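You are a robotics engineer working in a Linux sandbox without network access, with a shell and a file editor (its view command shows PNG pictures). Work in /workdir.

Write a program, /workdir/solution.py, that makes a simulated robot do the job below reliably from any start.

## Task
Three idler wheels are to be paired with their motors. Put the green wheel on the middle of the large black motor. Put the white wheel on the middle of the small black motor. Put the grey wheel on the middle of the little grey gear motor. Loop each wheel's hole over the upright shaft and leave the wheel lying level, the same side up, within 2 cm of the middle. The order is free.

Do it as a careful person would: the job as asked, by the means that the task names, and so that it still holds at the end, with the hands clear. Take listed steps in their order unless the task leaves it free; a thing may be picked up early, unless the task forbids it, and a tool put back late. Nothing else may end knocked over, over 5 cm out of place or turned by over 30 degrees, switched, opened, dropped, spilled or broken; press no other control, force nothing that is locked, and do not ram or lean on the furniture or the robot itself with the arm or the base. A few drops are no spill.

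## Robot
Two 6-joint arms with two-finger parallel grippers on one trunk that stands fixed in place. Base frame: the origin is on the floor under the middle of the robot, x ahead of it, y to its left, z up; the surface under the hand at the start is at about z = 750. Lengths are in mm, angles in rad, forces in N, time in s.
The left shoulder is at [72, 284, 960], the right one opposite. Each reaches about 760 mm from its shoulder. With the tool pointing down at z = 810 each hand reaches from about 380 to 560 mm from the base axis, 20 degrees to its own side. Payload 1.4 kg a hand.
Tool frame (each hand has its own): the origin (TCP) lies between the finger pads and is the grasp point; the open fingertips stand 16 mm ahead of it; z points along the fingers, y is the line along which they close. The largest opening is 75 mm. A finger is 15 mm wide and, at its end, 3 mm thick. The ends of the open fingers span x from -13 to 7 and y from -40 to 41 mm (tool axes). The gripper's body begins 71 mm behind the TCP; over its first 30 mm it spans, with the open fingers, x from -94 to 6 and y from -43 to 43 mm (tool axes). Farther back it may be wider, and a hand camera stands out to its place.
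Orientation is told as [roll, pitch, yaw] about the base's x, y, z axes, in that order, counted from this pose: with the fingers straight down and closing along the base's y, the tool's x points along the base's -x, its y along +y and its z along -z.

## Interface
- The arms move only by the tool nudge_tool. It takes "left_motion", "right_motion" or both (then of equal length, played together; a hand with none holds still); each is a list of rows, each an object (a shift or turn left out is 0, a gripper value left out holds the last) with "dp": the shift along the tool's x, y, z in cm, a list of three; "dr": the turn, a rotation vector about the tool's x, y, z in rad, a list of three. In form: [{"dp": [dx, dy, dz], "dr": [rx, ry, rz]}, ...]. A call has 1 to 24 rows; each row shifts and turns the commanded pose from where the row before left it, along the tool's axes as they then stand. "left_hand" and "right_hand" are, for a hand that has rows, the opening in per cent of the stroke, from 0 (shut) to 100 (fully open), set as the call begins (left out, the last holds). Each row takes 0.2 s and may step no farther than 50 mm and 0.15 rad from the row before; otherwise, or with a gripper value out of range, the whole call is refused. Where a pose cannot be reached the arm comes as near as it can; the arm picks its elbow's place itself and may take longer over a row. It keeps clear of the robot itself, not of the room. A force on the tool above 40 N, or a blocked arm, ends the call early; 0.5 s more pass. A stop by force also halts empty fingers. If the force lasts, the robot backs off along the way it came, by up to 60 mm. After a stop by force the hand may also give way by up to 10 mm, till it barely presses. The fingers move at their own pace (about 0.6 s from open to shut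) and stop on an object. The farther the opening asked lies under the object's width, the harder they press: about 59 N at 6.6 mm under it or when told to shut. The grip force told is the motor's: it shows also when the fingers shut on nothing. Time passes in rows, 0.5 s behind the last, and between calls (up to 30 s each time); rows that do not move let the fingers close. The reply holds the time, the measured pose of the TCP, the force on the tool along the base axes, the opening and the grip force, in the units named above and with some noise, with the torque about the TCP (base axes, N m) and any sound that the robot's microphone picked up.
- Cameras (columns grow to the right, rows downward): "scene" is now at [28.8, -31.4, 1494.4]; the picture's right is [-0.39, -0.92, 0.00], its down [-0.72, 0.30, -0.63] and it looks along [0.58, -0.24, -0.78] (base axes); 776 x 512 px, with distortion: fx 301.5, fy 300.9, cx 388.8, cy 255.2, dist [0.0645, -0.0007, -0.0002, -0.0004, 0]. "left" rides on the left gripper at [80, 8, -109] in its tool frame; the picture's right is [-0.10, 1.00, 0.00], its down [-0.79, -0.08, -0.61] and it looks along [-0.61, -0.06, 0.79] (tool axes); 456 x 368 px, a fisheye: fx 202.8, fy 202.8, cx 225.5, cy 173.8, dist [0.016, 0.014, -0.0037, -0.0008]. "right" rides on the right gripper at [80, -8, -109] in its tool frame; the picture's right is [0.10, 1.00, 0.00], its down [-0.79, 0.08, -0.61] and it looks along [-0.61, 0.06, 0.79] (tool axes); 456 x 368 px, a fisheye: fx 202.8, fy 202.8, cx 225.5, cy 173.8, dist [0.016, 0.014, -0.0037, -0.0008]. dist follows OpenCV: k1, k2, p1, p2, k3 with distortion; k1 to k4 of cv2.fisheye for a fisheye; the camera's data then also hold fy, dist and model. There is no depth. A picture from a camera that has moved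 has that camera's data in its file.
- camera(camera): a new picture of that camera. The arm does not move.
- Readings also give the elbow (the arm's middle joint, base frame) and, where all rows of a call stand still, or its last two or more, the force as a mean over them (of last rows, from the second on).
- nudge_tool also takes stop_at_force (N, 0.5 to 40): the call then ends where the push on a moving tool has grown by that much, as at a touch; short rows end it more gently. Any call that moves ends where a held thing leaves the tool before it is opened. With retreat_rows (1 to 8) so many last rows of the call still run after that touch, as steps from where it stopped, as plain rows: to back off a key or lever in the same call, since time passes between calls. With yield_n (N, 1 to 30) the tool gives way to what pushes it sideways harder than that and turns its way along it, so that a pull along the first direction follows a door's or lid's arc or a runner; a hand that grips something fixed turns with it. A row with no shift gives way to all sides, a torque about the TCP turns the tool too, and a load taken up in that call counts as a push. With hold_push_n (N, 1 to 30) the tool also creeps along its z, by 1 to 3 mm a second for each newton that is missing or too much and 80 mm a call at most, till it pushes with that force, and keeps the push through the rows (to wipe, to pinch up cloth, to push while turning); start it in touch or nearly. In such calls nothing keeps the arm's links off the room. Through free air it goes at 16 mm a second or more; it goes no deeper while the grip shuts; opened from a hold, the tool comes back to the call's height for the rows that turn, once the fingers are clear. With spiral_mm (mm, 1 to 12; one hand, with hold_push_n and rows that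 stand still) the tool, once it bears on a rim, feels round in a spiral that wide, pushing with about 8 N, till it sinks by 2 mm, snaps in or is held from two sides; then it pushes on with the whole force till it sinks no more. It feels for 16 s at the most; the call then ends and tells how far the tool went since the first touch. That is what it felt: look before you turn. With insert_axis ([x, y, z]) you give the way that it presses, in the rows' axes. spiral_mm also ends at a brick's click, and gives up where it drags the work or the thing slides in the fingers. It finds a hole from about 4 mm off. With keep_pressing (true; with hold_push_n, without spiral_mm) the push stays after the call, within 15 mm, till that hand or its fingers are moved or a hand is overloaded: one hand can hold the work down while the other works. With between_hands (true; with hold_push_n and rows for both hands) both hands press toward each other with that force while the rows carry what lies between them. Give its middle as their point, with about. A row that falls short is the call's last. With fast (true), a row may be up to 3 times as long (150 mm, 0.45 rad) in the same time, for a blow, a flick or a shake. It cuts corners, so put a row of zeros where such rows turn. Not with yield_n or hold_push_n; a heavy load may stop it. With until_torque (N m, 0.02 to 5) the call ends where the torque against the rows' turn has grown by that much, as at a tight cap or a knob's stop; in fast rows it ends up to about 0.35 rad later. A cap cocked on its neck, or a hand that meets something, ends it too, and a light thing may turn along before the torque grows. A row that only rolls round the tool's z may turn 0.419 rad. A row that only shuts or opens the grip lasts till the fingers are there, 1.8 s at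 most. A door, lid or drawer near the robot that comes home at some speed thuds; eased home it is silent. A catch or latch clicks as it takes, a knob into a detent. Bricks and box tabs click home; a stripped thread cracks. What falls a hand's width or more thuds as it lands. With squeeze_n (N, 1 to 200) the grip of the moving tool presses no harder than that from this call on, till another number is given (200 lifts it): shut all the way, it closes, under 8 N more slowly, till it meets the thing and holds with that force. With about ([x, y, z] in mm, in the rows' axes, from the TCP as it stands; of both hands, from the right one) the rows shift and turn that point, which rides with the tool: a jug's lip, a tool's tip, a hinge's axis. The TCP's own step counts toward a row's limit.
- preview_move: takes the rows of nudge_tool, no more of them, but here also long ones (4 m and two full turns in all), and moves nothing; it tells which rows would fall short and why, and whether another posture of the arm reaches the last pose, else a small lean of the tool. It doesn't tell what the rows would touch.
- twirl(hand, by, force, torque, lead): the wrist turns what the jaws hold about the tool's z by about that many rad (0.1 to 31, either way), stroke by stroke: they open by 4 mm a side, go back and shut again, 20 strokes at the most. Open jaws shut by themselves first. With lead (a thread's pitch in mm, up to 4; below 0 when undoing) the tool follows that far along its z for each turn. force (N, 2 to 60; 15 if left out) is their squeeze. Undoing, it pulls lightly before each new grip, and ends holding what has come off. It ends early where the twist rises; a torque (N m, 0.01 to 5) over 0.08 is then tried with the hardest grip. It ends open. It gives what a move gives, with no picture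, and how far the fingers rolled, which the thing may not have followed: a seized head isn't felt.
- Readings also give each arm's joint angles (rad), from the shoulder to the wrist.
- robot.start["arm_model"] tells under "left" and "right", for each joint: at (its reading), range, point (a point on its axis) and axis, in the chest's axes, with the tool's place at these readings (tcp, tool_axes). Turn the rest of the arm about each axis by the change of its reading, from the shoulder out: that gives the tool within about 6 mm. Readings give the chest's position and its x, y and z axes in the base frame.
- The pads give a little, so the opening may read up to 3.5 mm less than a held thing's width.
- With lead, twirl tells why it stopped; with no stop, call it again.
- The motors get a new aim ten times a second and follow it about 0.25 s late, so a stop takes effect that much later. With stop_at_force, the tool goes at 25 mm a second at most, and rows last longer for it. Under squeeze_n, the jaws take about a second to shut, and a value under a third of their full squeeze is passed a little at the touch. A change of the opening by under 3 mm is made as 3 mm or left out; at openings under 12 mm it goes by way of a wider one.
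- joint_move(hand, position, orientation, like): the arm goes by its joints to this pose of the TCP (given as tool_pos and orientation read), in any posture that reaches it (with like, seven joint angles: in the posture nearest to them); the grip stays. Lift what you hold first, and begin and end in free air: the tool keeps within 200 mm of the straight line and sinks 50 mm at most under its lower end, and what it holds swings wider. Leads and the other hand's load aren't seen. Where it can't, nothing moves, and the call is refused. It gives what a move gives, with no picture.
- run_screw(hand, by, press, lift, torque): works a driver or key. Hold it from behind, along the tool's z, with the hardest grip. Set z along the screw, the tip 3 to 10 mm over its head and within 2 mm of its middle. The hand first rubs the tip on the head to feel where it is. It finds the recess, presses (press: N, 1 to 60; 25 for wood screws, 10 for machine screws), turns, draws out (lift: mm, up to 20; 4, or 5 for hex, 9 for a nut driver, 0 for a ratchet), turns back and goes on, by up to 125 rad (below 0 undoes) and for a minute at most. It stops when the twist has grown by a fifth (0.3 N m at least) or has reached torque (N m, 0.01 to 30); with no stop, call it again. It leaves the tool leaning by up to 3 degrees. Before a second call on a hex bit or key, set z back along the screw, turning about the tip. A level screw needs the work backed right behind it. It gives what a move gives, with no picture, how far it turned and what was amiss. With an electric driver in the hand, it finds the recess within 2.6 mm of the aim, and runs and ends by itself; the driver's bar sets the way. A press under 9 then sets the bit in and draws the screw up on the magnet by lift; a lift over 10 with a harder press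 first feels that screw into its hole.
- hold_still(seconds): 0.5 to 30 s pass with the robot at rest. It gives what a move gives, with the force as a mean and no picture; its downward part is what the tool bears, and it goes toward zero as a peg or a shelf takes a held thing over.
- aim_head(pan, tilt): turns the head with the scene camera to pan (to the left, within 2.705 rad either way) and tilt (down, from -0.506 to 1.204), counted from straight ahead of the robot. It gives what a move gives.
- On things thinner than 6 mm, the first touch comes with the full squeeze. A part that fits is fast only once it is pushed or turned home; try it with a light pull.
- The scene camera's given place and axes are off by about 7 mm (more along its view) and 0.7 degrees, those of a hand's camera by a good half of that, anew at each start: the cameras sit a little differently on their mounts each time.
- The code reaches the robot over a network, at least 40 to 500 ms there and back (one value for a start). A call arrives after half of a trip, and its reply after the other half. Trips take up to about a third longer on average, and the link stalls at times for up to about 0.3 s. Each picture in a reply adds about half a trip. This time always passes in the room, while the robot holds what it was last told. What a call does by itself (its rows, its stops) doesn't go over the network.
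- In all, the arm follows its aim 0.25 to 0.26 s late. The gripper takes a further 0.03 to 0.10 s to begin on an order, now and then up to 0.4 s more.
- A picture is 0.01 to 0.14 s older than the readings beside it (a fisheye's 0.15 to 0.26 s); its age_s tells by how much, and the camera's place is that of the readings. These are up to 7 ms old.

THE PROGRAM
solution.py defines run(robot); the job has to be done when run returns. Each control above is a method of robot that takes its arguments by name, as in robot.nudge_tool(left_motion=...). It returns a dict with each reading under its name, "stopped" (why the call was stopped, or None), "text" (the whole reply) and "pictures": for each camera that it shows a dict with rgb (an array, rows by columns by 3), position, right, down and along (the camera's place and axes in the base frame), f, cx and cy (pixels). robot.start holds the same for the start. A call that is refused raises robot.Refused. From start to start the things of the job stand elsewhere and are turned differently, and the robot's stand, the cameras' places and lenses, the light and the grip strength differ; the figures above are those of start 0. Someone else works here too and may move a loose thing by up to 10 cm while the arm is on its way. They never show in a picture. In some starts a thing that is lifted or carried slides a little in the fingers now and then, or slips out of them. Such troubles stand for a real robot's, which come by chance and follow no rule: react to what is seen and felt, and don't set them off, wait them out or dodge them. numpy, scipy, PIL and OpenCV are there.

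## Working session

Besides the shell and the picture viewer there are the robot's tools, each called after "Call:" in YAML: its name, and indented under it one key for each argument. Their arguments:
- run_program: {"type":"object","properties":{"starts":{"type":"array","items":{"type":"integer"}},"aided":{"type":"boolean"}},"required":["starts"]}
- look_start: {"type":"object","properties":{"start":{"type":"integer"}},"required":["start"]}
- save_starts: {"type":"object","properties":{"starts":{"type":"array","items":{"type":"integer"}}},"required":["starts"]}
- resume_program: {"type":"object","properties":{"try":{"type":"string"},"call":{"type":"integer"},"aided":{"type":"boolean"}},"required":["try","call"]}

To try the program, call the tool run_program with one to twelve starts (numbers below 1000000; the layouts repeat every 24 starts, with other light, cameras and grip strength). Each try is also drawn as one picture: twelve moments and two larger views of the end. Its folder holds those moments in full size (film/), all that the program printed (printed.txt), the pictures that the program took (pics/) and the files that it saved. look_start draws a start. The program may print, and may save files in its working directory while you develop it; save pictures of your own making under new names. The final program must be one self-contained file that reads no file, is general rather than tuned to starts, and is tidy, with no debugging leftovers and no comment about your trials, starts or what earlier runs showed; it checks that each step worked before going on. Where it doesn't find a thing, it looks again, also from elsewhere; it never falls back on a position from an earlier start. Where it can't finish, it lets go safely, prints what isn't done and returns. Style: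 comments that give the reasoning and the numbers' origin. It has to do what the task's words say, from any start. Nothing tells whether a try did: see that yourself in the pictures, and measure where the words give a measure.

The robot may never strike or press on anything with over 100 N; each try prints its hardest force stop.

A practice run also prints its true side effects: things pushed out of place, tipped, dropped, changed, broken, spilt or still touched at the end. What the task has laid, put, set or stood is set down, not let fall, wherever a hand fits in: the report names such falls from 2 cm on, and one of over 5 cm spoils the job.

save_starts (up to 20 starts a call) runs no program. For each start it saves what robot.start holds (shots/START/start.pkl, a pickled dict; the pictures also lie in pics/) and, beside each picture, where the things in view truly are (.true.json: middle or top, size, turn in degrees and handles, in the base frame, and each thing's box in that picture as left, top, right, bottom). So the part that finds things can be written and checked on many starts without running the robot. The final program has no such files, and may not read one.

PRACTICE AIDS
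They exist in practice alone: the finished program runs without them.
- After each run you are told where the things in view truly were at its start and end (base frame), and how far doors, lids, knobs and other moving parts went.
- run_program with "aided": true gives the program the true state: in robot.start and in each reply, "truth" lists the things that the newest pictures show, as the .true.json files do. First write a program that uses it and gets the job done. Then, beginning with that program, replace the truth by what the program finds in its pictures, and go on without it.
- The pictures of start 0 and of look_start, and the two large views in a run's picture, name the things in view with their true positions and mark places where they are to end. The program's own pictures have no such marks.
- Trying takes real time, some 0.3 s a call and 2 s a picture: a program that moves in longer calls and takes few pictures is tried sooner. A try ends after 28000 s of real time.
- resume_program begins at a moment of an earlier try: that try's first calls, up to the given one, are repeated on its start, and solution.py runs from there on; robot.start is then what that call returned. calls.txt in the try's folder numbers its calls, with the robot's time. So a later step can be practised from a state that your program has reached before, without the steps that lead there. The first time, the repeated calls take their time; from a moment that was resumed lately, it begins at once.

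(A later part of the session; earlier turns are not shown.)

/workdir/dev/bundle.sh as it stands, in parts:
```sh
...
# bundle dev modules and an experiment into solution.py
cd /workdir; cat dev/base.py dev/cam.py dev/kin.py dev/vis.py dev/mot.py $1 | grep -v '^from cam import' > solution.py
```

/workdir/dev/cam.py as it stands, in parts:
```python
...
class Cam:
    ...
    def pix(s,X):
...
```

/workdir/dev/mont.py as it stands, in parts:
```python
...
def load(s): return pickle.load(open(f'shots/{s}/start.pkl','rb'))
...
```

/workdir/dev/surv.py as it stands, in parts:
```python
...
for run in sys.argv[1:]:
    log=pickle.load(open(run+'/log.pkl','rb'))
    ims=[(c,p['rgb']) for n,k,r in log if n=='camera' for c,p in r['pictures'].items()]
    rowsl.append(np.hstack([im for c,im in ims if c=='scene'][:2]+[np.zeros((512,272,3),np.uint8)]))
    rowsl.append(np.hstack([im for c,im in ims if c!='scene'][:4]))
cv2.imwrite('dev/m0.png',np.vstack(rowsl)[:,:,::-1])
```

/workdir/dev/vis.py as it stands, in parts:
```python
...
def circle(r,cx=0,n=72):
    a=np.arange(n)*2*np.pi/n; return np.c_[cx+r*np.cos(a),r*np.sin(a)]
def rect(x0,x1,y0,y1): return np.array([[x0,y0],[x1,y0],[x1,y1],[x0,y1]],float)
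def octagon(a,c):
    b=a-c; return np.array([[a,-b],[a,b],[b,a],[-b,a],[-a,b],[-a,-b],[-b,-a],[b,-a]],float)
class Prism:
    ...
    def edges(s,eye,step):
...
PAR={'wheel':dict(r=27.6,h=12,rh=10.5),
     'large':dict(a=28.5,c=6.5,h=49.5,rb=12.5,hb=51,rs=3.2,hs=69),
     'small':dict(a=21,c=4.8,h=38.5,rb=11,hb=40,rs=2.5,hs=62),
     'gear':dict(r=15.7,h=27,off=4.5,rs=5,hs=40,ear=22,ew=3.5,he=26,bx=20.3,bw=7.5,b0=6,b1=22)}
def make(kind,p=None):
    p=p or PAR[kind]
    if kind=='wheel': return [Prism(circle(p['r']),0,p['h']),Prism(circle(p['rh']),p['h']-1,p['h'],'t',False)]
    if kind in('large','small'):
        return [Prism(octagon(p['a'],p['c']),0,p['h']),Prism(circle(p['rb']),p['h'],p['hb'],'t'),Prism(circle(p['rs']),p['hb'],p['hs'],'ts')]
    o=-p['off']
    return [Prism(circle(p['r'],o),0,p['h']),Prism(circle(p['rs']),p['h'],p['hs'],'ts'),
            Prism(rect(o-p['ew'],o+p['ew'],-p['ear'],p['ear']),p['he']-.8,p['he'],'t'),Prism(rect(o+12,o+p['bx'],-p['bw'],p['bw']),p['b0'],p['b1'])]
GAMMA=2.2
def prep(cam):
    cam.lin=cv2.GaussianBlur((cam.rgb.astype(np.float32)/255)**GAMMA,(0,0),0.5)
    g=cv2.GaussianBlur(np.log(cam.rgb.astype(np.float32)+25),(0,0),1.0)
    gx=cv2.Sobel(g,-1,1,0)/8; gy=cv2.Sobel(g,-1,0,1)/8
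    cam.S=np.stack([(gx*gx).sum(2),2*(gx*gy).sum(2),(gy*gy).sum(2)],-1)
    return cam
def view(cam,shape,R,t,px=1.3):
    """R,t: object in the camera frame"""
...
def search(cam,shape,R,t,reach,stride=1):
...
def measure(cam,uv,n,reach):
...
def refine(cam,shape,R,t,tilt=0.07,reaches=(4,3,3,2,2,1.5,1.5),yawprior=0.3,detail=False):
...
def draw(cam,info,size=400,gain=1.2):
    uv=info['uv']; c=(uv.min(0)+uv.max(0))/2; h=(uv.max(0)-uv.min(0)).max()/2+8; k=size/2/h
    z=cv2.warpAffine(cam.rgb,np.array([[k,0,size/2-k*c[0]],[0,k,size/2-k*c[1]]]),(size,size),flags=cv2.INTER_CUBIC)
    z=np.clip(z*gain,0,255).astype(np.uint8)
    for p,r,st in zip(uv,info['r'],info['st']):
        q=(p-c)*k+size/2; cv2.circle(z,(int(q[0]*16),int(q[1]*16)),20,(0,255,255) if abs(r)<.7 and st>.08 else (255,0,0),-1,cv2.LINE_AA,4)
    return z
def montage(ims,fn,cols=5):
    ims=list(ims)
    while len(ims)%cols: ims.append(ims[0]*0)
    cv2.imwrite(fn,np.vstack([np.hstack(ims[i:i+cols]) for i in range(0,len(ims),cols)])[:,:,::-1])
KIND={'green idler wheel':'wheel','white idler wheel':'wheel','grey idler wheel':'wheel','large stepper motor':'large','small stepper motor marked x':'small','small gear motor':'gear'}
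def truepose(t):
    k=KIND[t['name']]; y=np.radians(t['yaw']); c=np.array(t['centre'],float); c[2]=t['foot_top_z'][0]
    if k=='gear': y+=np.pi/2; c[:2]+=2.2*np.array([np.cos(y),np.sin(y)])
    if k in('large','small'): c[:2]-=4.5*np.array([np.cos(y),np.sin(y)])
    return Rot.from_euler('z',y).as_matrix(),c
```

Call:
run_program:
  starts: [20,14,19,7]
  aided: true

```text
start 20: the program ran to its end; ended at 220 s after 185 calls; force stops 0; side effects: none; picture: runs/007_start20/film.png
truly, at the start (base frame, mm): green idler wheel middle [444.0, -243.0, 756.0], turned -41.0 degrees; large stepper motor middle [374.0, -407.0, 775.0], turned -96.0 degrees; white idler wheel middle [294.0, -115.0, 756.0], turned 46.0 degrees; small stepper motor marked x middle [543.0, -167.0, 770.0], turned -147.0 degrees; grey idler wheel middle [384.0, -93.0, 756.0], turned 120.0 degrees; small gear motor middle [509.0, -67.0, 763.0], turned 20.0 degrees; large stepper motor shaft middle [374.0, -402.0, 809.0], turned to 0.0 degrees (shut 0.0, open 360.0); tight bore of the white idler wheel middle [294.0, -115.0, 758.0], slid to 0.0 (shut 0.0, open 5.0); yellow motor strap middle [344.0, -361.0, 752.0], turned 58.0 degrees; brown prototype board middle [350.0, -287.0, 752.0], turned 59.0 degrees; black cable clip middle [334.0, -229.0, 755.0], turned 63.0 degrees; boom signal wire middle [535.0, -433.0, 980.0]; boom servo wire middle [547.0, -438.0, 966.0]; boom turntable middle [557.0, -449.0, 852.0], turned to -0.0 degrees (shut 0.0, open 20.0); boom upper link middle [512.0, -539.0, 987.0], turned to -0.0 degrees (shut 0.0, open 20.0); boom forearm middle [517.0, -508.0, 1056.0], turned to 0.0 degrees (shut 0.0, open 25.0)
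truly, at the end (base frame, mm): green idler wheel middle [444.0, -243.0, 756.0], turned -41.0 degrees; large stepper motor middle [374.0, -407.0, 775.0], turned -96.0 degrees; white idler wheel middle [285.0, -213.0, 756.0], turned 47.0 degrees; small stepper motor marked x middle [543.0, -167.0, 770.0], turned -147.0 degrees; grey idler wheel middle [384.0, -93.0, 756.0], turned 120.0 degrees; small gear motor middle [509.0, -67.0, 763.0], turned 20.0 degrees; large stepper motor shaft middle [374.0, -402.0, 809.0], turned to 0.0 degrees (shut 0.0, open 360.0); yellow motor strap middle [344.0, -361.0, 752.0], turned 58.0 degrees; boom upper link middle [512.0, -539.0, 987.0], turned to -0.0 degrees (shut 0.0, open 20.0); brown prototype board middle [350.0, -287.0, 752.0], turned 59.0 degrees; boom forearm middle [517.0, -508.0, 1056.0], turned to 0.0 degrees (shut 0.0, open 25.0); boom signal wire middle [535.0, -433.0, 980.0]; tight bore of the white idler wheel middle [285.0, -213.0, 758.0], slid to 0.0 (shut 0.0, open 5.0); boom servo wire middle [547.0, -438.0, 966.0]; black cable clip middle [334.0, -229.0, 755.0], turned 63.0 degrees; water bottle middle [310.0, -800.0, 854.0], turned 90.0 degrees
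truly, parts that move: large stepper motor shaft turns from 0 (shut) to 360 (open) degrees: 0 at the start, 0 to 0 on the way, 0 at the end; tight bore of the white idler wheel slides from 0 (shut) to 5 (open) mm: 0 at the start, 0 to 0 on the way, 0 at the end; boom turntable turns from 0 (shut) to 20 (open) degrees: -0 at the start, -0 to -0 on the way, -0 at the end; boom upper link turns from 0 (shut) to 20 (open) degrees: -0 at the start, -0 to -0 on the way, -0 at the end; boom forearm turns from 0 (shut) to 25 (open) degrees: 0 at the start, 0 to 0 on the way, 0 at the end; gear motor shaft turns from 0 (shut) to 360 (open) degrees: 0 at the start, 0 to 0 on the way, 0 at the end; camera head turns from 0 (shut) to 40 (open) degrees: 0 at the start, 0 to 0 on the way, 0 at the end; lens focus ring turns from 0 (shut) to 120 (open) degrees: 0 at the start, 0 to 0 on the way, 0 at the end
left [198.4, 472.6, 980.2] [-0.895, -0.028, 0.0, 1.852, 1.316, 1.573, 0.005] [68.2, 309.9, 1224.0]
right [195.9, -471.7, 979.0] [-0.899, -0.04, 0.0, 1.868, 1.309, 1.574, -0.003] [66.1, -306.9, 1224.1]

start 14: the program ran to its end; ended at 198 s after 165 calls; force stops 0; side effects: none; picture: runs/007_start14/film.png
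truly, at the start (base frame, mm): green idler wheel middle [614.0, -263.0, 756.0], turned -139.0 degrees; large stepper motor middle [348.0, -209.0, 775.0], turned -98.0 degrees; white idler wheel middle [338.0, 19.0, 756.0], turned -169.0 degrees; small stepper motor marked x middle [576.0, 30.0, 770.0], turned -8.0 degrees; grey idler wheel middle [609.0, 125.0, 756.0], turned -114.0 degrees; small gear motor middle [491.0, 43.0, 763.0], turned 11.0 degrees; boom upper link middle [512.0, -489.0, 987.0], turned to -0.0 degrees (shut 0.0, open 20.0); boom forearm middle [517.0, -458.0, 1056.0], turned to 0.0 degrees (shut 0.0, open 25.0); bottle cap middle [310.0, -750.0, 966.0], turned 90.0 degrees; boom signal wire middle [535.0, -383.0, 980.0]; boom servo wire middle [547.0, -388.0, 966.0]; water bottle middle [310.0, -750.0, 854.0], turned 90.0 degrees; black cable clip middle [405.0, -54.0, 755.0], turned 63.0 degrees; boom video cable middle [581.0, -394.0, 980.0]; large stepper motor shaft middle [349.0, -205.0, 809.0], turned to 0.0 degrees (shut 0.0, open 360.0); boom turntable middle [557.0, -399.0, 852.0], turned to -0.0 degrees (shut 0.0, open 20.0)
truly, at the end (base frame, mm): green idler wheel middle [614.0, -263.0, 756.0], turned -139.0 degrees; large stepper motor middle [348.0, -209.0, 775.0], turned -98.0 degrees; white idler wheel middle [338.0, 19.0, 756.0], turned -169.0 degrees; small stepper motor marked x middle [576.0, 30.0, 770.0], turned -8.0 degrees; grey idler wheel middle [609.0, 125.0, 756.0], turned -114.0 degrees; small gear motor middle [426.0, 35.0, 763.0], turned 6.0 degrees; boom upper link middle [512.0, -489.0, 987.0], turned to -0.0 degrees (shut 0.0, open 20.0); boom forearm middle [517.0, -458.0, 1056.0], turned to 0.0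 degrees (shut 0.0, open 25.0); water bottle middle [310.0, -750.0, 854.0], turned 90.0 degrees; boom signal wire middle [535.0, -383.0, 980.0]; large stepper motor shaft middle [349.0, -205.0, 809.0], turned to 0.0 degrees (shut 0.0, open 360.0); boom servo wire middle [547.0, -388.0, 966.0]; boom turntable middle [557.0, -399.0, 852.0], turned to -0.0 degrees (shut 0.0, open 20.0); boom video cable middle [581.0, -394.0, 980.0]; black base cable middle [548.0, -485.0, 781.0]; grey motor cable middle [569.0, -496.0, 816.0]
truly, parts that move: boom upper link turns from 0 (shut) to 20 (open) degrees: -0 at the start, -0 to -0 on the way, -0 at the end; boom forearm turns from 0 (shut) to 25 (open) degrees: 0 at the start, 0 to 0 on the way, 0 at the end; large stepper motor shaft turns from 0 (shut) to 360 (open) degrees: 0 at the start, 0 to 0 on the way, 0 at the end; boom turntable turns from 0 (shut) to 20 (open) degrees: -0 at the start, -0 to -0 on the way, -0 at the end; gear motor shaft turns from 0 (shut) to 360 (open) degrees: 0 at the start, 0 to 0 on the way, 0 at the end; shaft of the small stepper motor marked x turns from 0 (shut) to 360 (open) degrees: -0 at the start, -0 to -0 on the way, -0 at the end; tight bore of the grey idler wheel slides from 0 (shut) to 5 (open) mm: 0 at the start, 0 to 0 on the way, 0 at the end; tight bore of the white idler wheel slides from 0 (shut) to 5 (open) mm: 0 at the start, 0 to 0 on the way, 0 at the end
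left [198.3, 472.6, 980.2] [-0.892, -0.024, 0.0, 1.848, 1.319, 1.576, 0.005] [69.1, 310.9, 1224.1]
right [196.7, -473.7, 980.2] [-0.895, -0.021, 0.0, 1.847, 1.323, 1.581, -0.007] [69.2, -311.1, 1224.0]

start 19: the program ran to its end; ended at 206 s after 177 calls; force stops 0; side effects: none; picture: runs/007_start19/film.png
truly, at the start (base frame, mm): green idler wheel middle [552.0, 133.0, 756.0], turned 38.0 degrees; large stepper motor middle [356.0, -34.0, 775.0], turned -166.0 degrees; white idler wheel middle [345.0, 258.0, 756.0], turned 73.0 degrees; small stepper motor marked x middle [531.0, 258.0, 770.0], turned 113.0 degrees; grey idler wheel middle [432.0, 361.0, 756.0], turned -69.0 degrees; small gear motor middle [622.0, 271.0, 763.0], turned 4.0 degrees; yellow motor strap middle [348.0, 44.0, 752.0], turned 63.0 degrees; brown prototype board middle [350.0, 120.0, 752.0], turned 59.0 degrees; black cable clip middle [334.0, 179.0, 755.0], turned 63.0 degrees; boom signal wire middle [535.0, -333.0, 980.0]; boom servo wire middle [547.0, -338.0, 966.0]; press lever middle [616.0, 530.0, 1031.0], turned to -0.0 degrees (shut 0.0, open 125.0)
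truly, at the end (base frame, mm): green idler wheel middle [552.0, 133.0, 756.0], turned 38.0 degrees; large stepper motor middle [356.0, -34.0, 775.0], turned -166.0 degrees; white idler wheel middle [345.0, 258.0, 756.0], turned 73.0 degrees; small stepper motor marked x middle [531.0, 258.0, 770.0], turned 113.0 degrees; grey idler wheel middle [432.0, 361.0, 756.0], turned -69.0 degrees; small gear motor middle [622.0, 271.0, 763.0], turned 4.0 degrees; water bottle middle [310.0, -700.0, 854.0], turned 90.0 degrees; boom upper link middle [512.0, -439.0, 987.0], turned to -0.0 degrees (shut 0.0, open 20.0); boom forearm middle [517.0, -408.0, 1056.0], turned to 0.0 degrees (shut 0.0, open 25.0); tight bore of the white idler wheel middle [345.0, 258.0, 758.0], slid to 0.0 (shut 0.0, open 5.0); tight bore of the grey idler wheel middle [432.0, 361.0, 758.0], slid to 0.0 (shut 0.0, open 5.0); boom signal wire middle [535.0, -333.0, 980.0]; boom servo wire middle [547.0, -338.0, 966.0]; black cable clip middle [334.0, 179.0, 755.0], turned 63.0 degrees; boom turntable middle [557.0, -349.0, 852.0], turned to -0.0 degrees (shut 0.0, open 20.0); red link wire middle [567.0, -492.0, 822.0]
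truly, parts that move: press lever turns from 0 (shut) to 125 (open) degrees: -0 at the start, -0 to -0 on the way, -0 at the end; boom upper link turns from 0 (shut) to 20 (open) degrees: -0 at the start, -0 to -0 on the way, -0 at the end; boom forearm turns from 0 (shut) to 25 (open) degrees: 0 at the start, 0 to 0 on the way, 0 at the end; boom turntable turns from 0 (shut) to 20 (open) degrees: -0 at the start, -0 to -0 on the way, -0 at the end; press ram slides from 0 (shut) to 34 (open) mm: 0 at the start, 0 to 0 on the way, 0 at the end; gear motor shaft turns from 0 (shut) to 360 (open) degrees: 0 at the start, 0 to 0 on the way, 0 at the end; shaft of the small stepper motor marked x turns from 0 (shut) to 360 (open) degrees: 0 at the start, 0 to 0 on the way, 0 at the end; tight bore of the green idler wheel slides from 0 (shut) to 5 (open) mm: 0 at the start, 0 to 0 on the way, 0 at the end
left [194.8, 473.6, 982.8] [-0.904, -0.037, 0.0, 1.85, 1.323, 1.576, -0.01] [66.0, 307.9, 1224.1]
right [198.5, -475.2, 979.6] [-0.901, -0.021, 0.0, 1.848, 1.312, 1.574, 0.002] [69.0, -310.9, 1224.0]

start 7: the program ran to its end; ended at 258 s after 185 calls; force stops 0; side effects: none; picture: runs/007_start7/film.png
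truly, at the start (base frame, mm): green idler wheel middle [481.0, -287.0, 756.0], turned -110.0 degrees; large stepper motor middle [278.0, -400.0, 775.0], turned -52.0 degrees; white idler wheel middle [443.0, -157.0, 756.0], turned 156.0 degrees; small stepper motor marked x middle [560.0, -119.0, 770.0], turned 44.0 degrees; grey idler wheel middle [379.0, 77.0, 756.0], turned -142.0 degrees; small gear motor middle [514.0, -28.0, 763.0], turned 95.0 degrees; large stepper motor shaft middle [275.0, -396.0, 809.0], turned to 0.0 degrees (shut 0.0, open 360.0); boom signal wire middle [535.0, -383.0, 980.0]; black cable clip middle [334.0, -230.0, 755.0], turned 63.0 degrees; brown prototype board middle [350.0, -288.0, 752.0], turned 59.0 degrees; boom servo wire middle [547.0, -388.0, 966.0]; gear motor shaft middle [512.0, -28.0, 783.0], turned to 0.0 degrees (shut 0.0, open 360.0); yellow motor strap middle [348.0, -364.0, 752.0], turned 63.0 degrees; boom forearm middle [517.0, -458.0, 1056.0], turned to 0.0 degrees (shut 0.0, open 25.0); boom upper link middle [512.0, -489.0, 987.0], turned to -0.0 degrees (shut 0.0, open 20.0); boom video cable middle [581.0, -394.0, 980.0]
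truly, at the end (base frame, mm): green idler wheel middle [481.0, -287.0, 756.0], turned -110.0 degrees; large stepper motor middle [278.0, -400.0, 775.0], turned -52.0 degrees; white idler wheel middle [443.0, -157.0, 756.0], turned 156.0 degrees; small stepper motor marked x middle [560.0, -119.0, 770.0], turned 44.0 degrees; grey idler wheel middle [379.0, 77.0, 756.0], turned -142.0 degrees; small gear motor middle [514.0, -28.0, 763.0], turned 95.0 degrees; large stepper motor shaft middle [275.0, -396.0, 809.0], turned to 0.0 degrees (shut 0.0, open 360.0); bottle cap middle [310.0, -750.0, 966.0], turned 90.0 degrees; yellow motor strap middle [348.0, -364.0, 752.0], turned 63.0 degrees; boom upper link middle [512.0, -489.0, 987.0], turned to -0.0 degrees (shut 0.0, open 20.0); water bottle middle [310.0, -750.0, 854.0], turned 90.0 degrees; brown prototype board middle [350.0, -288.0, 752.0], turned 59.0 degrees; boom forearm middle [517.0, -458.0, 1056.0], turned to 0.0 degrees (shut 0.0, open 25.0); boom signal wire middle [535.0, -383.0, 980.0]; black cable clip middle [334.0, -230.0, 755.0], turned 63.0 degrees; boom servo wire middle [547.0, -388.0, 966.0]
truly, parts that move: large stepper motor shaft turns from 0 (shut) to 360 (open) degrees: 0 at the start, 0 to 0 on the way, 0 at the end; gear motor shaft turns from 0 (shut) to 360 (open) degrees: 0 at the start, 0 to 0 on the way, 0 at the end; boom forearm turns from 0 (shut) to 25 (open) degrees: 0 at the start, 0 to 0 on the way, 0 at the end; boom upper link turns from 0 (shut) to 20 (open) degrees: -0 at the start, -0 to -0 on the way, -0 at the end; boom turntable turns from 0 (shut) to 20 (open) degrees: -0 at the start, -0 to -0 on the way, -0 at the end; camera head turns from 0 (shut) to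 40 (open) degrees: 0 at the start, 0 to 0 on the way, 0 at the end; lens focus ring turns from 0 (shut) to 120 (open) degrees: 0 at the start, 0 to 0 on the way, 0 at the end; shaft of the small stepper motor marked x turns from 0 (shut) to 360 (open) degrees: 0 at the start, 0 to 0 on the way, 0 at the end
left [200.2, 474.6, 979.0] [-0.894, -0.021, 0.0, 1.85, 1.307, 1.576, 0.012] [69.0, 310.9, 1224.1]
right [198.8, -473.2, 980.7] [-0.895, -0.026, 0.0, 1.848, 1.318, 1.574, 0.012] [68.0, -310.1, 1224.0]
```

```bash
cd /workdir; cat > dev/close.py <<'E'
import pickle,sys
sys.path.insert(0,'dev')
from vis import *
kind=sys.argv[1]; dmax=float(sys.argv[2]); ims=[]
for run in sys.argv[3:]:
    log=pickle.load(open(run+'/log.pkl','rb'))
    for i,(n,k,r) in enumerate(log):
        if n!='camera' or 'scene' in r['pictures']: continue
        cam=prep(Cam(list(r['pictures'].values())[0]))
        for t in r['truth']:
            if KIND.get(t['name'])!=kind: continue
            Ro,to=truepose(t); R=cam.R.T@Ro; t0=cam.R.T@(to-cam.p); d=np.linalg.norm(t0)
            if d>dmax or not 30<cam.pix(t0)[1]<170: continue
            sh=make(kind); sc,t1=search(cam,sh,R,t0,30,2); P,uv,*_=view(cam,sh,R,t1)
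            if len(uv)<10: continue
            z=draw(cam,dict(uv=uv,r=[],st=[]),380,1.4); cv2.putText(z,f'{run[-7:]} {i} {d:.0f}',(2,14),0,.5,(255,255,255),1); ims.append((d,z))
ims.sort(key=lambda x:x[0]); montage([z for d,z in ims[:20]],'dev/m0.png',5)
E
python dev/close.py gear 200 runs/007*
```

```text
(no output)
```

View /workdir/dev/m0.png

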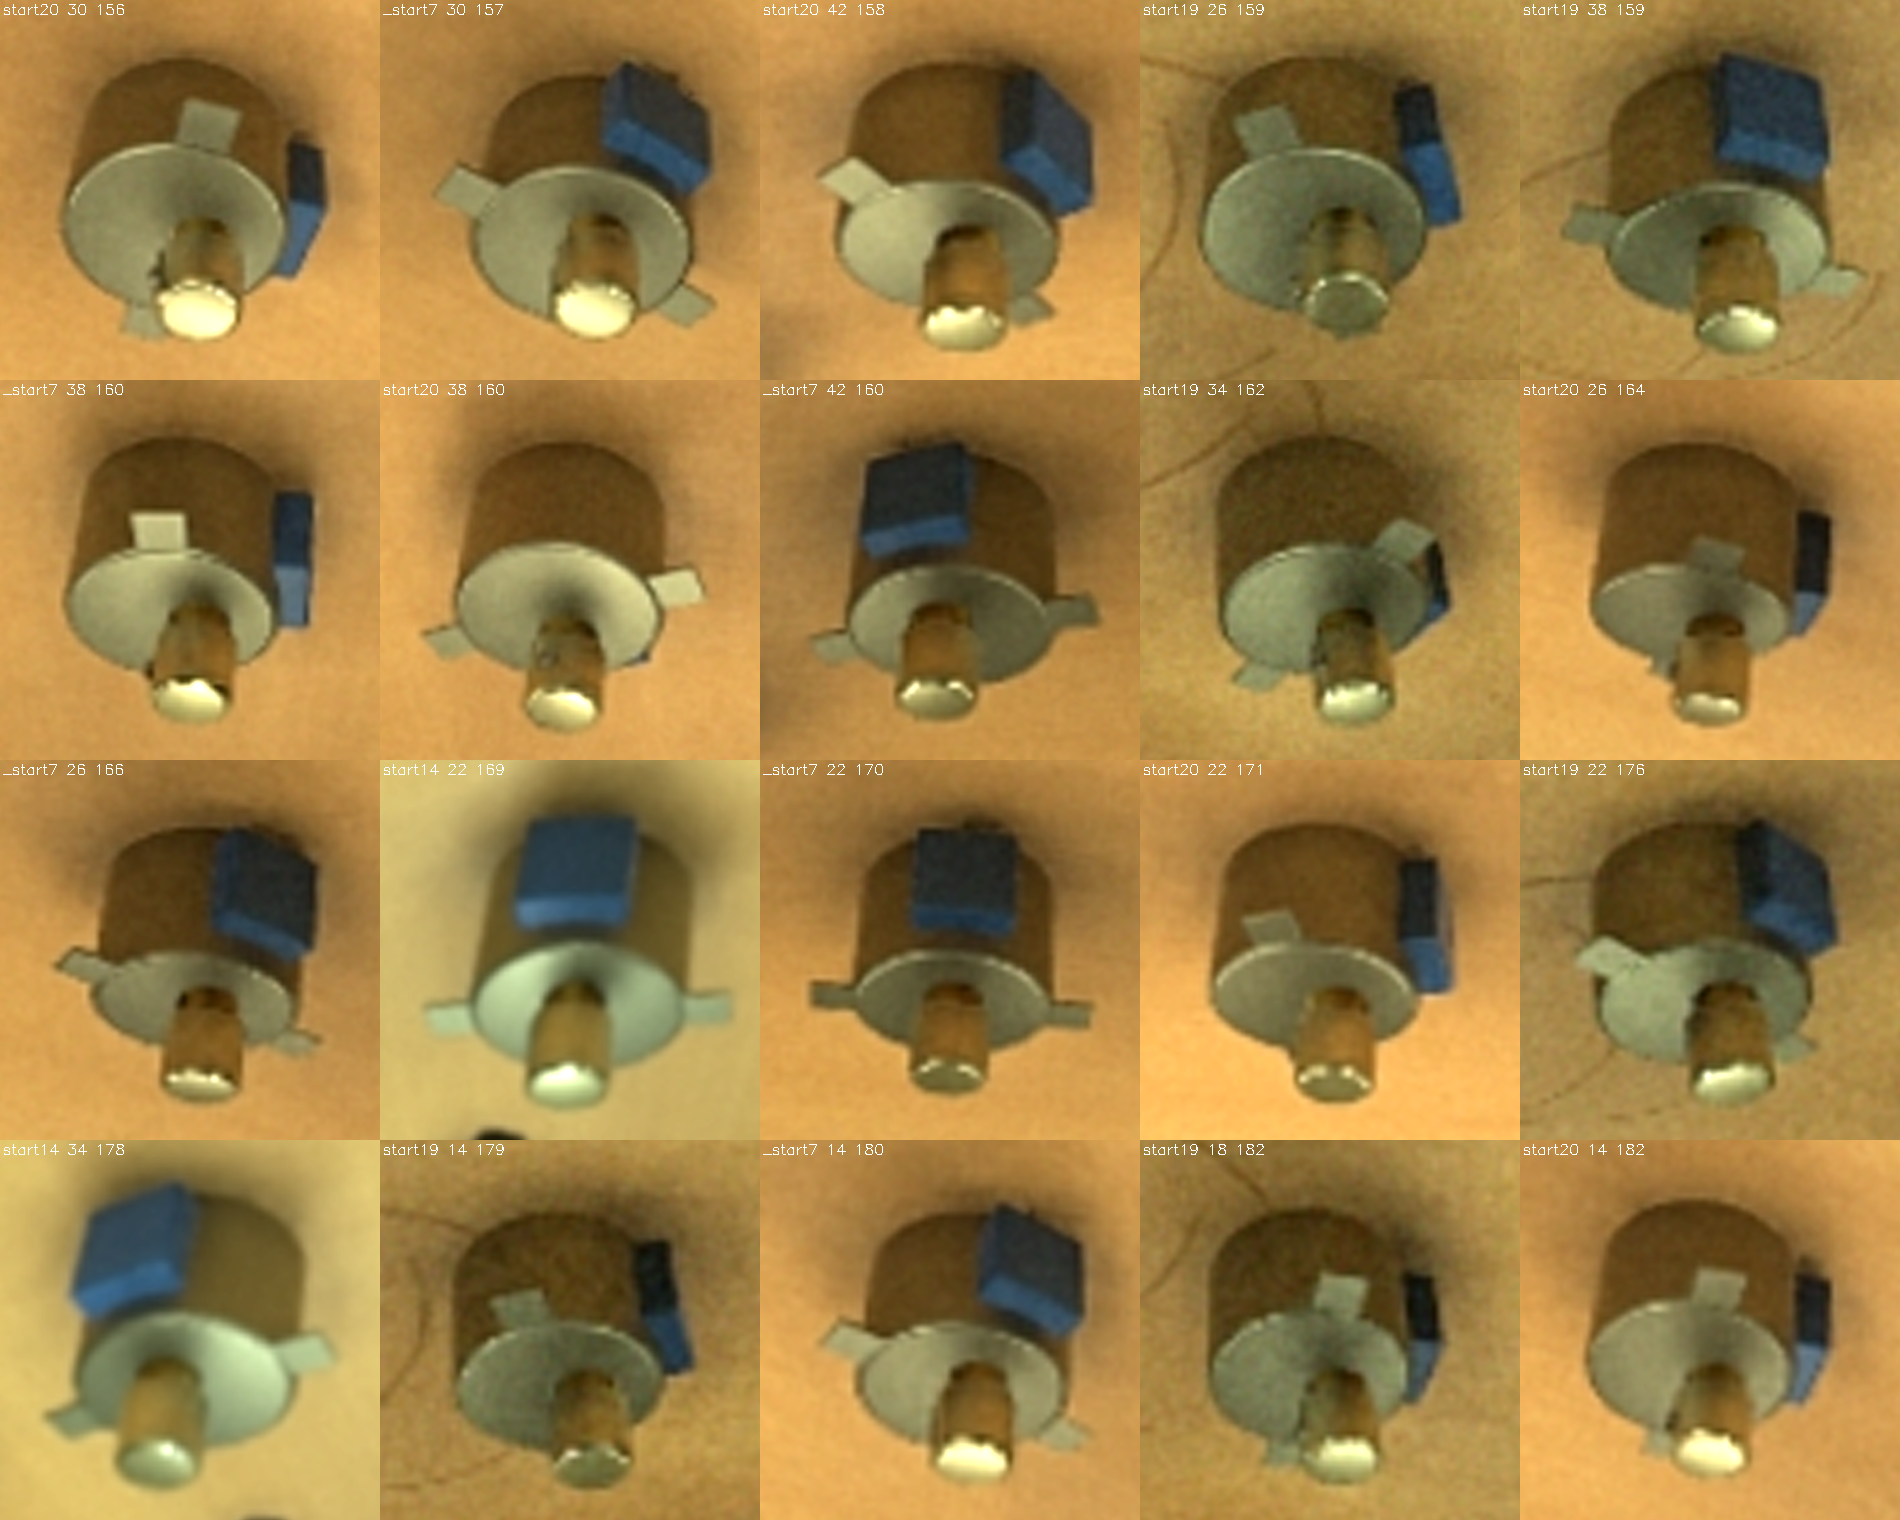

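```bash
cd /workdir; sed -i 's/ims\[:20\]/ims[::2][:10]/' dev/close.py; python dev/close.py small 215 runs/007*; cp dev/m0.png dev/m1.png; python dev/close.py large 220 runs/007*; python -c "
import cv2,numpy as np
cv2.imwrite('dev/m0.png',np.vstack([cv2.imread('dev/m1.png'),cv2.imread('dev/m0.png')]))"
```

```text
(no output)
```

View /workdir/dev/m0.png

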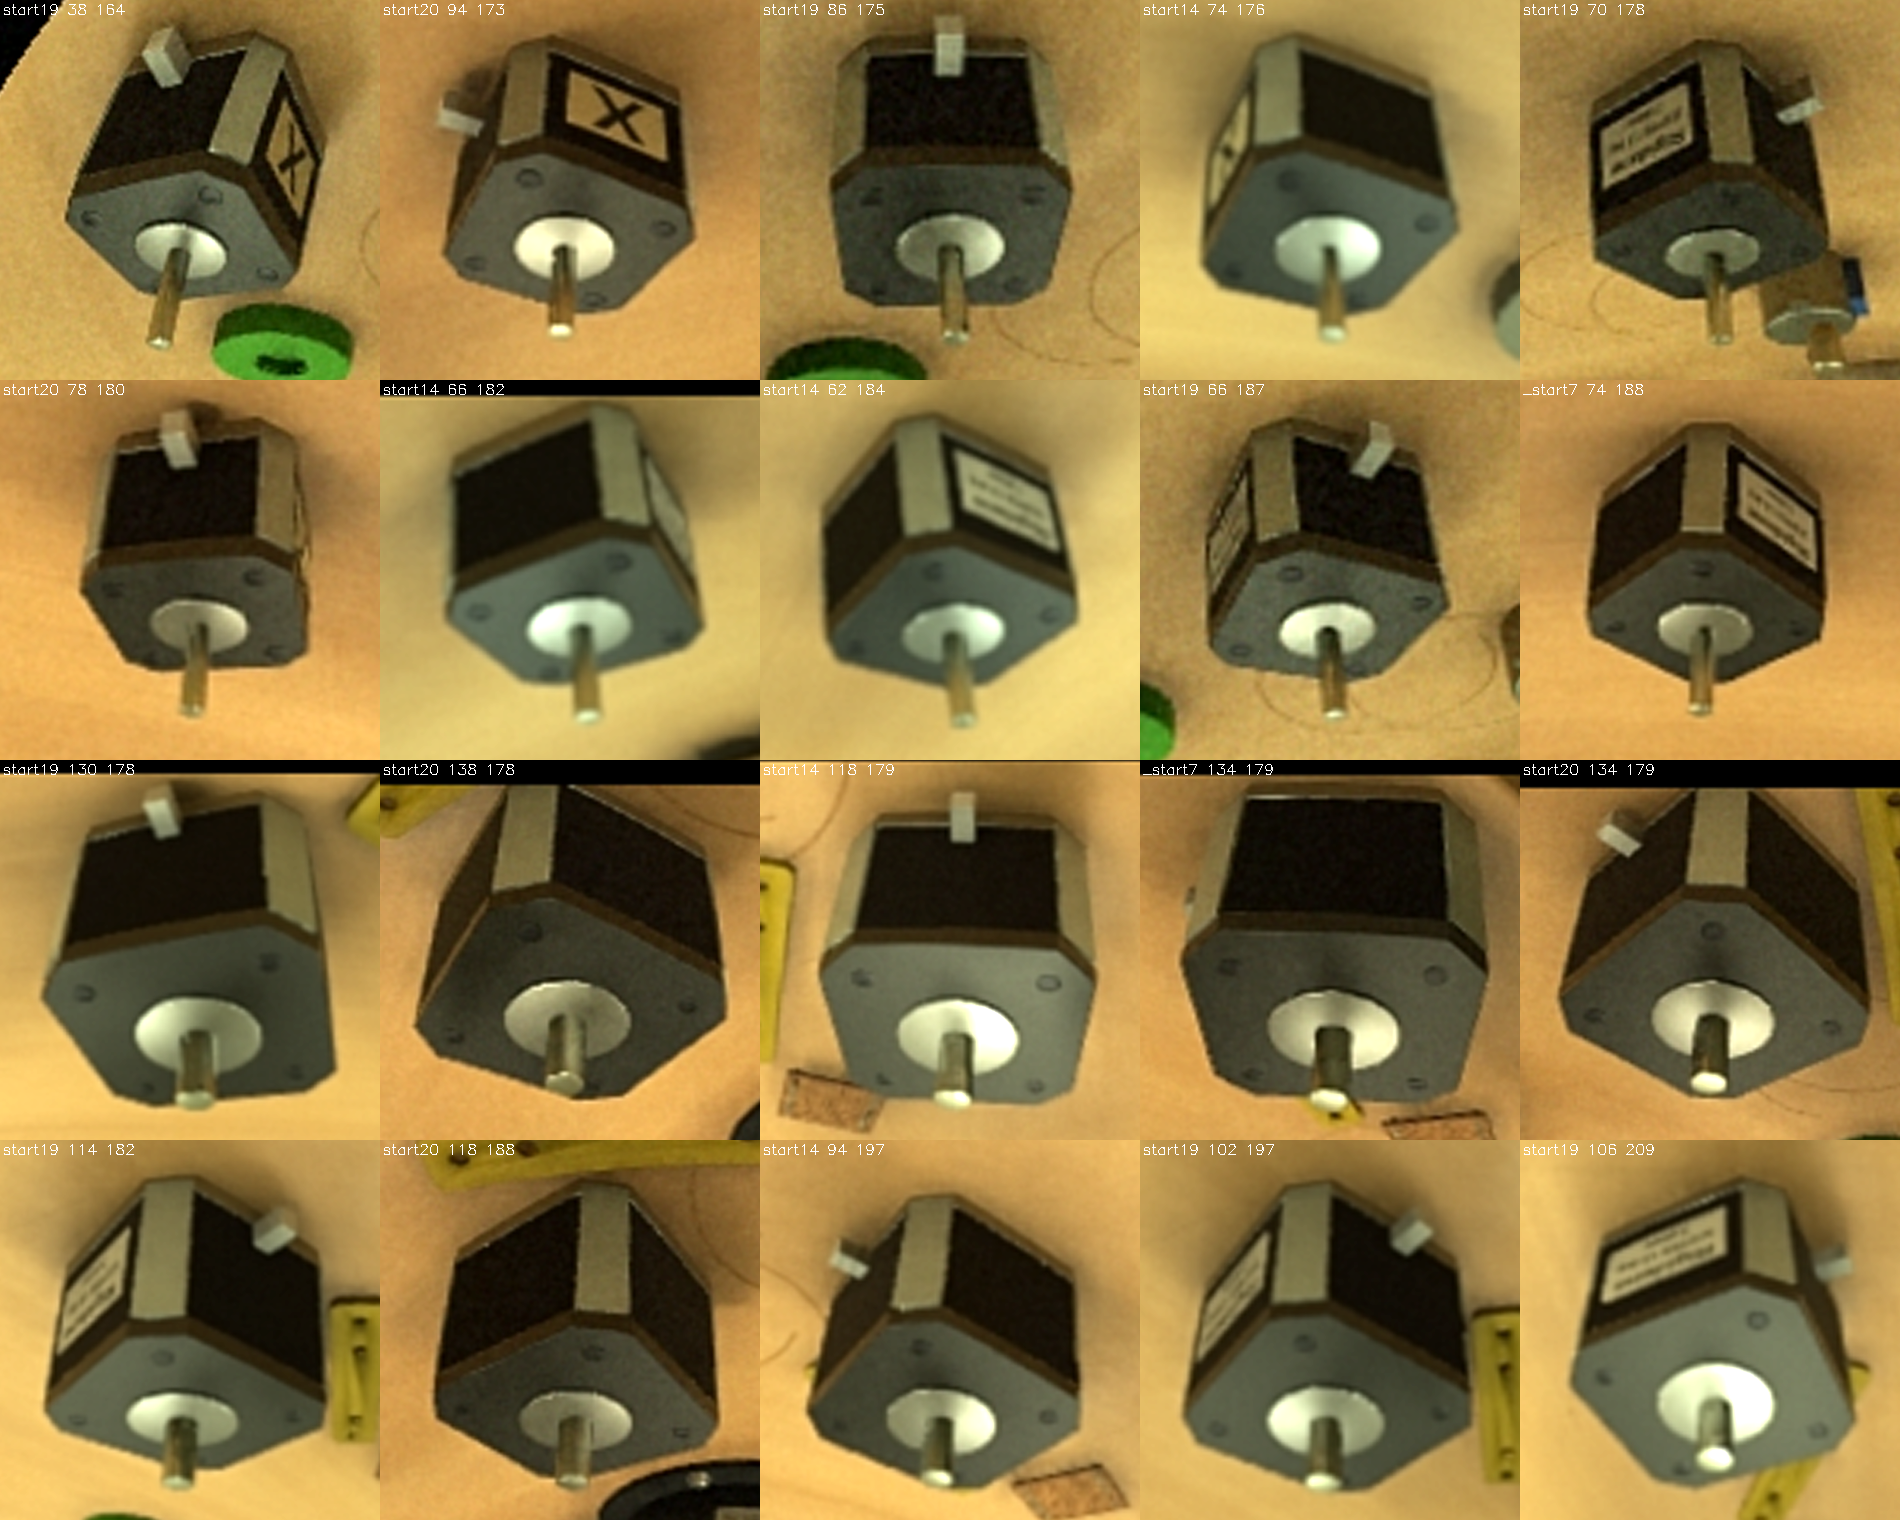

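```bash
cd /workdir; python - <<'E'
s=open('dev/vis.py').read()
a=s.index("PAR={"); b=s.index("GAMMA=2.2")
new='''PAR={'wheel':dict(r=27.5,h=12,rh=10.5),
     'large':dict(a=28.5,c=6.5,c2=7.5,z0=5,z1=45,h=49.5,rb=13.3,hb=51,rs=4,hs=69),
     'small':dict(a=21,c=4.8,c2=6,z0=4,z1=34,h=38.5,rb=10,hb=40,rs=2.5,hs=62),
     'gear':dict(r=15.3,rt=15.3,z0=1,h=27,off=4.5,rs=5.5,rh=5.5,h0=30,hs=41,ear=22,ew=3.5,he=26,bi=14.5,bx=20.3,bw=7.5,b0=6,b1=22)}
import os,json
if os.path.exists('/workdir/dev/par.json'): PAR=json.load(open('/workdir/dev/par.json'))
def make(kind,p=None):
    p=p or PAR[kind]
    if kind=='wheel': return [Prism(circle(p['r']),0,p['h']),Prism(circle(p['rh']),p['h']-1,p['h'],'t',False)]
    if kind in('large','small'):
        return [Prism(octagon(p['a'],p['c']),0,p['z0'],'b'),Prism(octagon(p['a'],p['c2']),p['z0'],p['z1'],'bs'),Prism(octagon(p['a'],p['c']),p['z1'],p['h'],'tb'),
                Prism(circle(p['rb']),p['h'],p['hb'],'t'),Prism(circle(p['rs']),p['hb'],p['hs'],'ts')]
    o=-p['off']
    return [Prism(circle(p['r'],o),p['z0'],p['h']-1,'bs'),Prism(circle(p['rt'],o),p['h']-1,p['h'],'t'),Prism(circle(p['rs']),p['h0'],p['hs']-1,'s'),Prism(circle(p['rh']),p['hs']-1,p['hs'],'t'),
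            Prism(rect(o-p['ew'],o+p['ew'],-p['ear'],p['ear']),p['he']-.8,p['he'],'t'),Prism(rect(o+p['bi'],o+p['bx'],-p['bw'],p['bw']),p['b0'],p['b1'])]
'''
open('dev/vis.py','w').write(s[:a]+new+s[b:])
E
cat > dev/cal0.py <<'E'
# initial per-object fits for all close views
import pickle,sys
sys.path.insert(0,'dev')
from vis import *
out=[]
for run in sys.argv[1:]:
    log=pickle.load(open(run+'/log.pkl','rb'))
    for i,(n,k,r) in enumerate(log):
        if n!='camera' or 'scene' in r['pictures']: continue
        cam=prep(Cam(list(r['pictures'].values())[0])); obs=[]
        for t in r['truth']:
            kind=KIND.get(t['name'])
            if not kind or t['foot_top_z'][0]>752: continue
            Ro,to=truepose(t); R=cam.R.T@Ro; t0=cam.R.T@(to-cam.p); d=np.linalg.norm(t0); uv=cam.pix(t0)
            if d>330 or uv[1]<20 or np.linalg.norm(uv-cam.c)>200 or uv[1]>175 or (uv[1]>135 and abs(uv[0]-225)>25 and abs(uv[0]-225)<130): continue
            sh=make(kind); sc,t1=max((search(cam,sh,R,t0*s,26) for s in(.94,1,1.06)),key=lambda x:x[0])
            R2,t2,info=refine(cam,sh,R,t1)
            if info and info['q']>0.5 and info['n']>60: obs.append(dict(name=t['name'],kind=kind,R=R2,t=t2,q=info['q'],Ro=Ro,to=to,truth=t))
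        if obs: out.append(dict(run=run,i=i,pic=list(r['pictures'].values())[0],obs=obs))
pickle.dump(out,open('dev/cal0.pkl','wb'))
for k in PAR:
    q=[o['q'] for v in out for o in v['obs'] if o['kind']==k]; print(k,len(q),np.mean(q))
print([sum(len(v['obs'])==n for v in out) for n in range(1,6)])
E
time python dev/cal0.py runs/007* runs/004*
```

```text
wheel 120 0.9102686222676012
large 37 0.7376308769198586
small 75 0.777594761417857
gear 73 0.7393472403593911
[59, 76, 26, 4, 0]
real	0m45.191s
user	1m17.822s
sys	0m1.693s
```

```bash
cd /workdir; cat > dev/cal1.py <<'E'
import os; os.environ['OMP_NUM_THREADS']='1'; os.environ['OPENBLAS_NUM_THREADS']='1'
import pickle,sys,json
sys.path.insert(0,'dev')
from vis import *
from scipy.spatial import cKDTree
np.set_printoptions(precision=2,suppress=True,linewidth=200)
V=pickle.load(open('dev/cal0.pkl','rb'))
names=[(k,p) for k in PAR for p in PAR[k]]+[(k,'sh') for k in('large','small','gear')]; ix={n:i for i,n in enumerate(names)}
SH={'large':0,'small':0,'gear':0,'wheel':0}; P0={k:dict(v) for k,v in PAR.items()}
objs={}
for v in V:
    v['cam']=prep(Cam(v['pic']))
    for o in v['obs']: o['id']=objs.setdefault((v['run'],o['name'],tuple(np.round(o['to']/5))),len(objs))
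    # world->camera from the object fits
    A=[];B=[]
    for o in v['obs']:
        for e in([0,0,0],[0,0,40],[30,0,0],[0,30,0])[:2 if o['kind']=='wheel' else 4]: A.append(o['to']+o['Ro']@e); B.append(o['t']+o['R']@e)
    A=np.array(A);B=np.array(B); a=np.r_[A-A.mean(0),8*np.eye(3)]; b=np.r_[B-B.mean(0),8*v['cam'].R]
    v['R']=Rot.align_vectors(b,a)[0].as_matrix(); v['t']=B.mean(0)-v['R']@A.mean(0); v['c']=A.mean(0)
D=np.zeros((len(objs),3)); n0=len(names); n1=n0+3*len(objs); N=n1+6*len(V)
def pose(v,o):
    d=D[o['id']]; Ro=Rot.from_euler('z',d[2]).as_matrix()@o['Ro']; to=o['to']+[d[0],d[1],0]+Ro[:,0]*SH[o['kind']]
    return v['R']@Ro,v['R']@to+v['t'],Ro,to
for it,reach in enumerate((3,3,2.5,2,2,1.5,1.5,1.5,1.5,1.5)):
    H=np.zeros((N,N)); g=np.zeros(N); shp={k:make(k) for k in PAR}; qs={k:[] for k in PAR}
    pert={(k,p,s):make(k,{**PAR[k],p:PAR[k][p]+s*.4}) for k,p in names if p!='sh' for s in(-1,1)}
    for vi,v in enumerate(V):
        cam=v['cam']
        for o in v['obs']:
            k=o['kind']; R,t,Ro,to=pose(v,o)
            if it<2: Rm,tm=(o['R'],o['t']) if it==0 else (R,t)
            P,uv,n,w,tag=view(cam,shp[k],R,t)
            if it==0:
                P,uv0,n,w,tag=view(cam,shp[k],o['R'],o['t']); off,st=measure(cam,uv0,n,reach); r0=off.copy(); uv=cam.pix(P@R.T+t); off=off+((uv0-uv)*n).sum(1) if k!='wheel' else off
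                if k=='wheel':
                    P=P@o['R'].T@R; P[:,2]=np.round(P[:,2]/12)*12; continue
            else: off,st=measure(cam,uv,n,reach); r0=off
            wt=w*st**2/(st**2+0.12**2)/(1+(r0/(0.25*reach))**2); qs[k].append((w*(np.abs(off)<0.7)*(st>0.08)).sum()/w.sum())
            X=P@R.T+t; Ju=np.stack([((cam.pix(X+0.01*e)-uv)*n).sum(1)/0.01 for e in np.eye(3)],1)
            Jw=Ju@v['R']; Jo=Ju@R; cols=[];J=[]
            for j in range(3): cols.append(n1+6*vi+j); J.append(Ju[:,j])
            Jr=np.cross(X,Ju)
            for j in range(3): cols.append(n1+6*vi+3+j); J.append(Jr[:,j])
            for j,c in enumerate((Jw[:,0],Jw[:,1],np.cross(P,Jo)[:,2])): cols.append(n0+3*o['id']+j); J.append(c)
            if k!='wheel': cols.append(ix[k,'sh']); J.append(Jo[:,0])
            if it>=1:
                eye=-R.T@t
                for p in PAR[k]:
                    d=0
                    for s in(-1,1):
                        E=np.vstack([np.c_[(e:=q.edges(eye,0.3))[:,:3],(e[:,6]+10*i)*100] for i,q in enumerate(pert[k,p,s])])
                        dist,j=cKDTree(E).query(np.c_[P,tag*100]); d=d+s*(E[j,:3]-P)*(dist<1.2)[:,None]
                    cols.append(ix[k,p]); J.append((d*Jo).sum(1)/0.8)
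            J=np.array(J).T; H[np.ix_(cols,cols)]+=J.T@(J*wt[:,None]); g[cols]+=J.T@(wt*off)
    for (k,p),i in ix.items():
        H[i,i]+=1; g[i]+=(P0[k][p]-PAR[k][p]) if p!='sh' else -SH[k]
    pr=np.tile([1/.35**2,1/.35**2,1/.01**2],len(objs)); H[n0:n1,n0:n1]+=np.diag(pr); g[n0:n1]-=pr*D.ravel()
    for vi,v in enumerate(V):
        s=slice(n1+6*vi,n1+6*vi+6); H[s,s]+=np.diag([1e-4]*3+[1/.07**2]*3); g[s][3:]+=Rot.from_matrix(v['cam'].R.T@v['R'].T).as_rotvec()/.07**2
    x=np.linalg.solve(H,g)
    for (k,p),i in ix.items():
        if p=='sh': SH[k]+=x[i]
        else: PAR[k][p]+=x[i]
    D+=x[n0:n1].reshape(-1,3)
    for vi,v in enumerate(V):
        y=x[n1+6*vi:n1+6*vi+6]; Q=Rot.from_rotvec(y[3:]).as_matrix(); v['R']=Q@v['R']; v['t']=Q@v['t']+y[:3]
    print(it,{k:round(np.mean(q),3) for k,q in qs.items() if q},np.abs(x[:n0]).max(),D.std(0),flush=True)
sd=np.sqrt(np.diag(np.linalg.inv(H)))
for k in PAR: print(k,{p:(round(v,2),round(sd[ix[k,p]],2)) for p,v in PAR[k].items()},SH[k])
json.dump(PAR,open('dev/par.json','w'))
res=[]
for v in V:
    for o in v['obs']:
        R,t,_,_=pose(v,o); res.append(dict(run=v['run'],i=v['i'],pic=v['pic'],kind=o['kind'],name=o['name'],R=R,t=t,n=len(v['obs'])))
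pickle.dump(res,open('dev/cal1.pkl','wb'))
E
time python dev/cal1.py | sed 's/np.float64//g'
```

```text
0 {'large': (0.592), 'small': (0.459), 'gear': (0.507)} 2.081612158972588 [0.22 0.15 0.01]
1 {'wheel': (0.272), 'large': (0.716), 'small': (0.691), 'gear': (0.671)} 2.1110461912465937 [0.2  0.23 0.01]
2 {'wheel': (0.44), 'large': (0.805), 'small': (0.789), 'gear': (0.806)} 0.984312931258698 [0.18 0.3  0.01]
3 {'wheel': (0.549), 'large': (0.84), 'small': (0.857), 'gear': (0.846)} 0.5619266715029515 [0.18 0.3  0.  ]
4 {'wheel': (0.604), 'large': (0.848), 'small': (0.878), 'gear': (0.854)} 0.25779018937254067 [0.19 0.28 0.  ]
5 {'wheel': (0.633), 'large': (0.857), 'small': (0.885), 'gear': (0.86)} 0.15808332803282796 [0.18 0.22 0.  ]
6 {'wheel': (0.652), 'large': (0.859), 'small': (0.884), 'gear': (0.86)} 0.107575718167696 [0.18 0.19 0.  ]
7 {'wheel': (0.667), 'large': (0.861), 'small': (0.883), 'gear': (0.861)} 0.07629137127351526 [0.17 0.18 0.  ]
8 {'wheel': (0.677), 'large': (0.86), 'small': (0.884), 'gear': (0.861)} 0.05781696187566369 [0.17 0.17 0.  ]
9 {'wheel': (0.683), 'large': (0.861), 'small': (0.883), 'gear': (0.86)} 0.052275866566334865 [0.17 0.16 0.  ]
wheel {'r': ((27.93), (0.03)), 'h': ((11.98), (0.04)), 'rh': ((10.98), (0.03))} 0
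large {'a': ((28.31), (0.07)), 'c': ((8.23), (0.05)), 'c2': ((7.63), (0.04)), 'z0': ((6.51), (0.08)), 'z1': ((43.7), (0.12)), 'h': ((48.75), (0.12)), 'rb': ((13.31), (0.04)), 'hb': ((50.07), (0.13)), 'rs': ((3.79), (0.04)), 'hs': ((66.68), (0.17))} -0.1595726766931843
small {'a': ((20.94), (0.02)), 'c': ((6.17), (0.04)), 'c2': ((5.62), (0.02)), 'z0': ((6.7), (0.05)), 'z1': ((33.1), (0.05)), 'h': ((37.96), (0.05)), 'rb': ((9.75), (0.03)), 'hb': ((39.32), (0.06)), 'rs': ((2.49), (0.02)), 'hs': ((59.53), (0.08))} 0.4636934013578215
gear {'r': ((15.79), (0.03)), 'rt': ((15.53), (0.03)), 'z0': ((0.62), (0.1)), 'h': ((23.45), (0.09)), 'off': ((4.0), (0.05)), 'rs': ((5.92), (0.04)), 'rh': ((5.42), (0.04)), 'h0': ((30.0), (1.0)), 'hs': ((38.54), (0.09)), 'ear': ((22.1), (0.07)), 'ew': ((3.37), (0.04)), 'he': ((23.13), (0.09)), 'bi': ((14.08), (0.06)), 'bx': ((20.03), (0.04)), 'bw': ((7.24), (0.04)), 'b0': ((3.41), (0.12)), 'b1': ((18.94), (0.1))} 0.024994620524674
real	1m14.336s
user	1m12.999s
sys	0m1.280s
```

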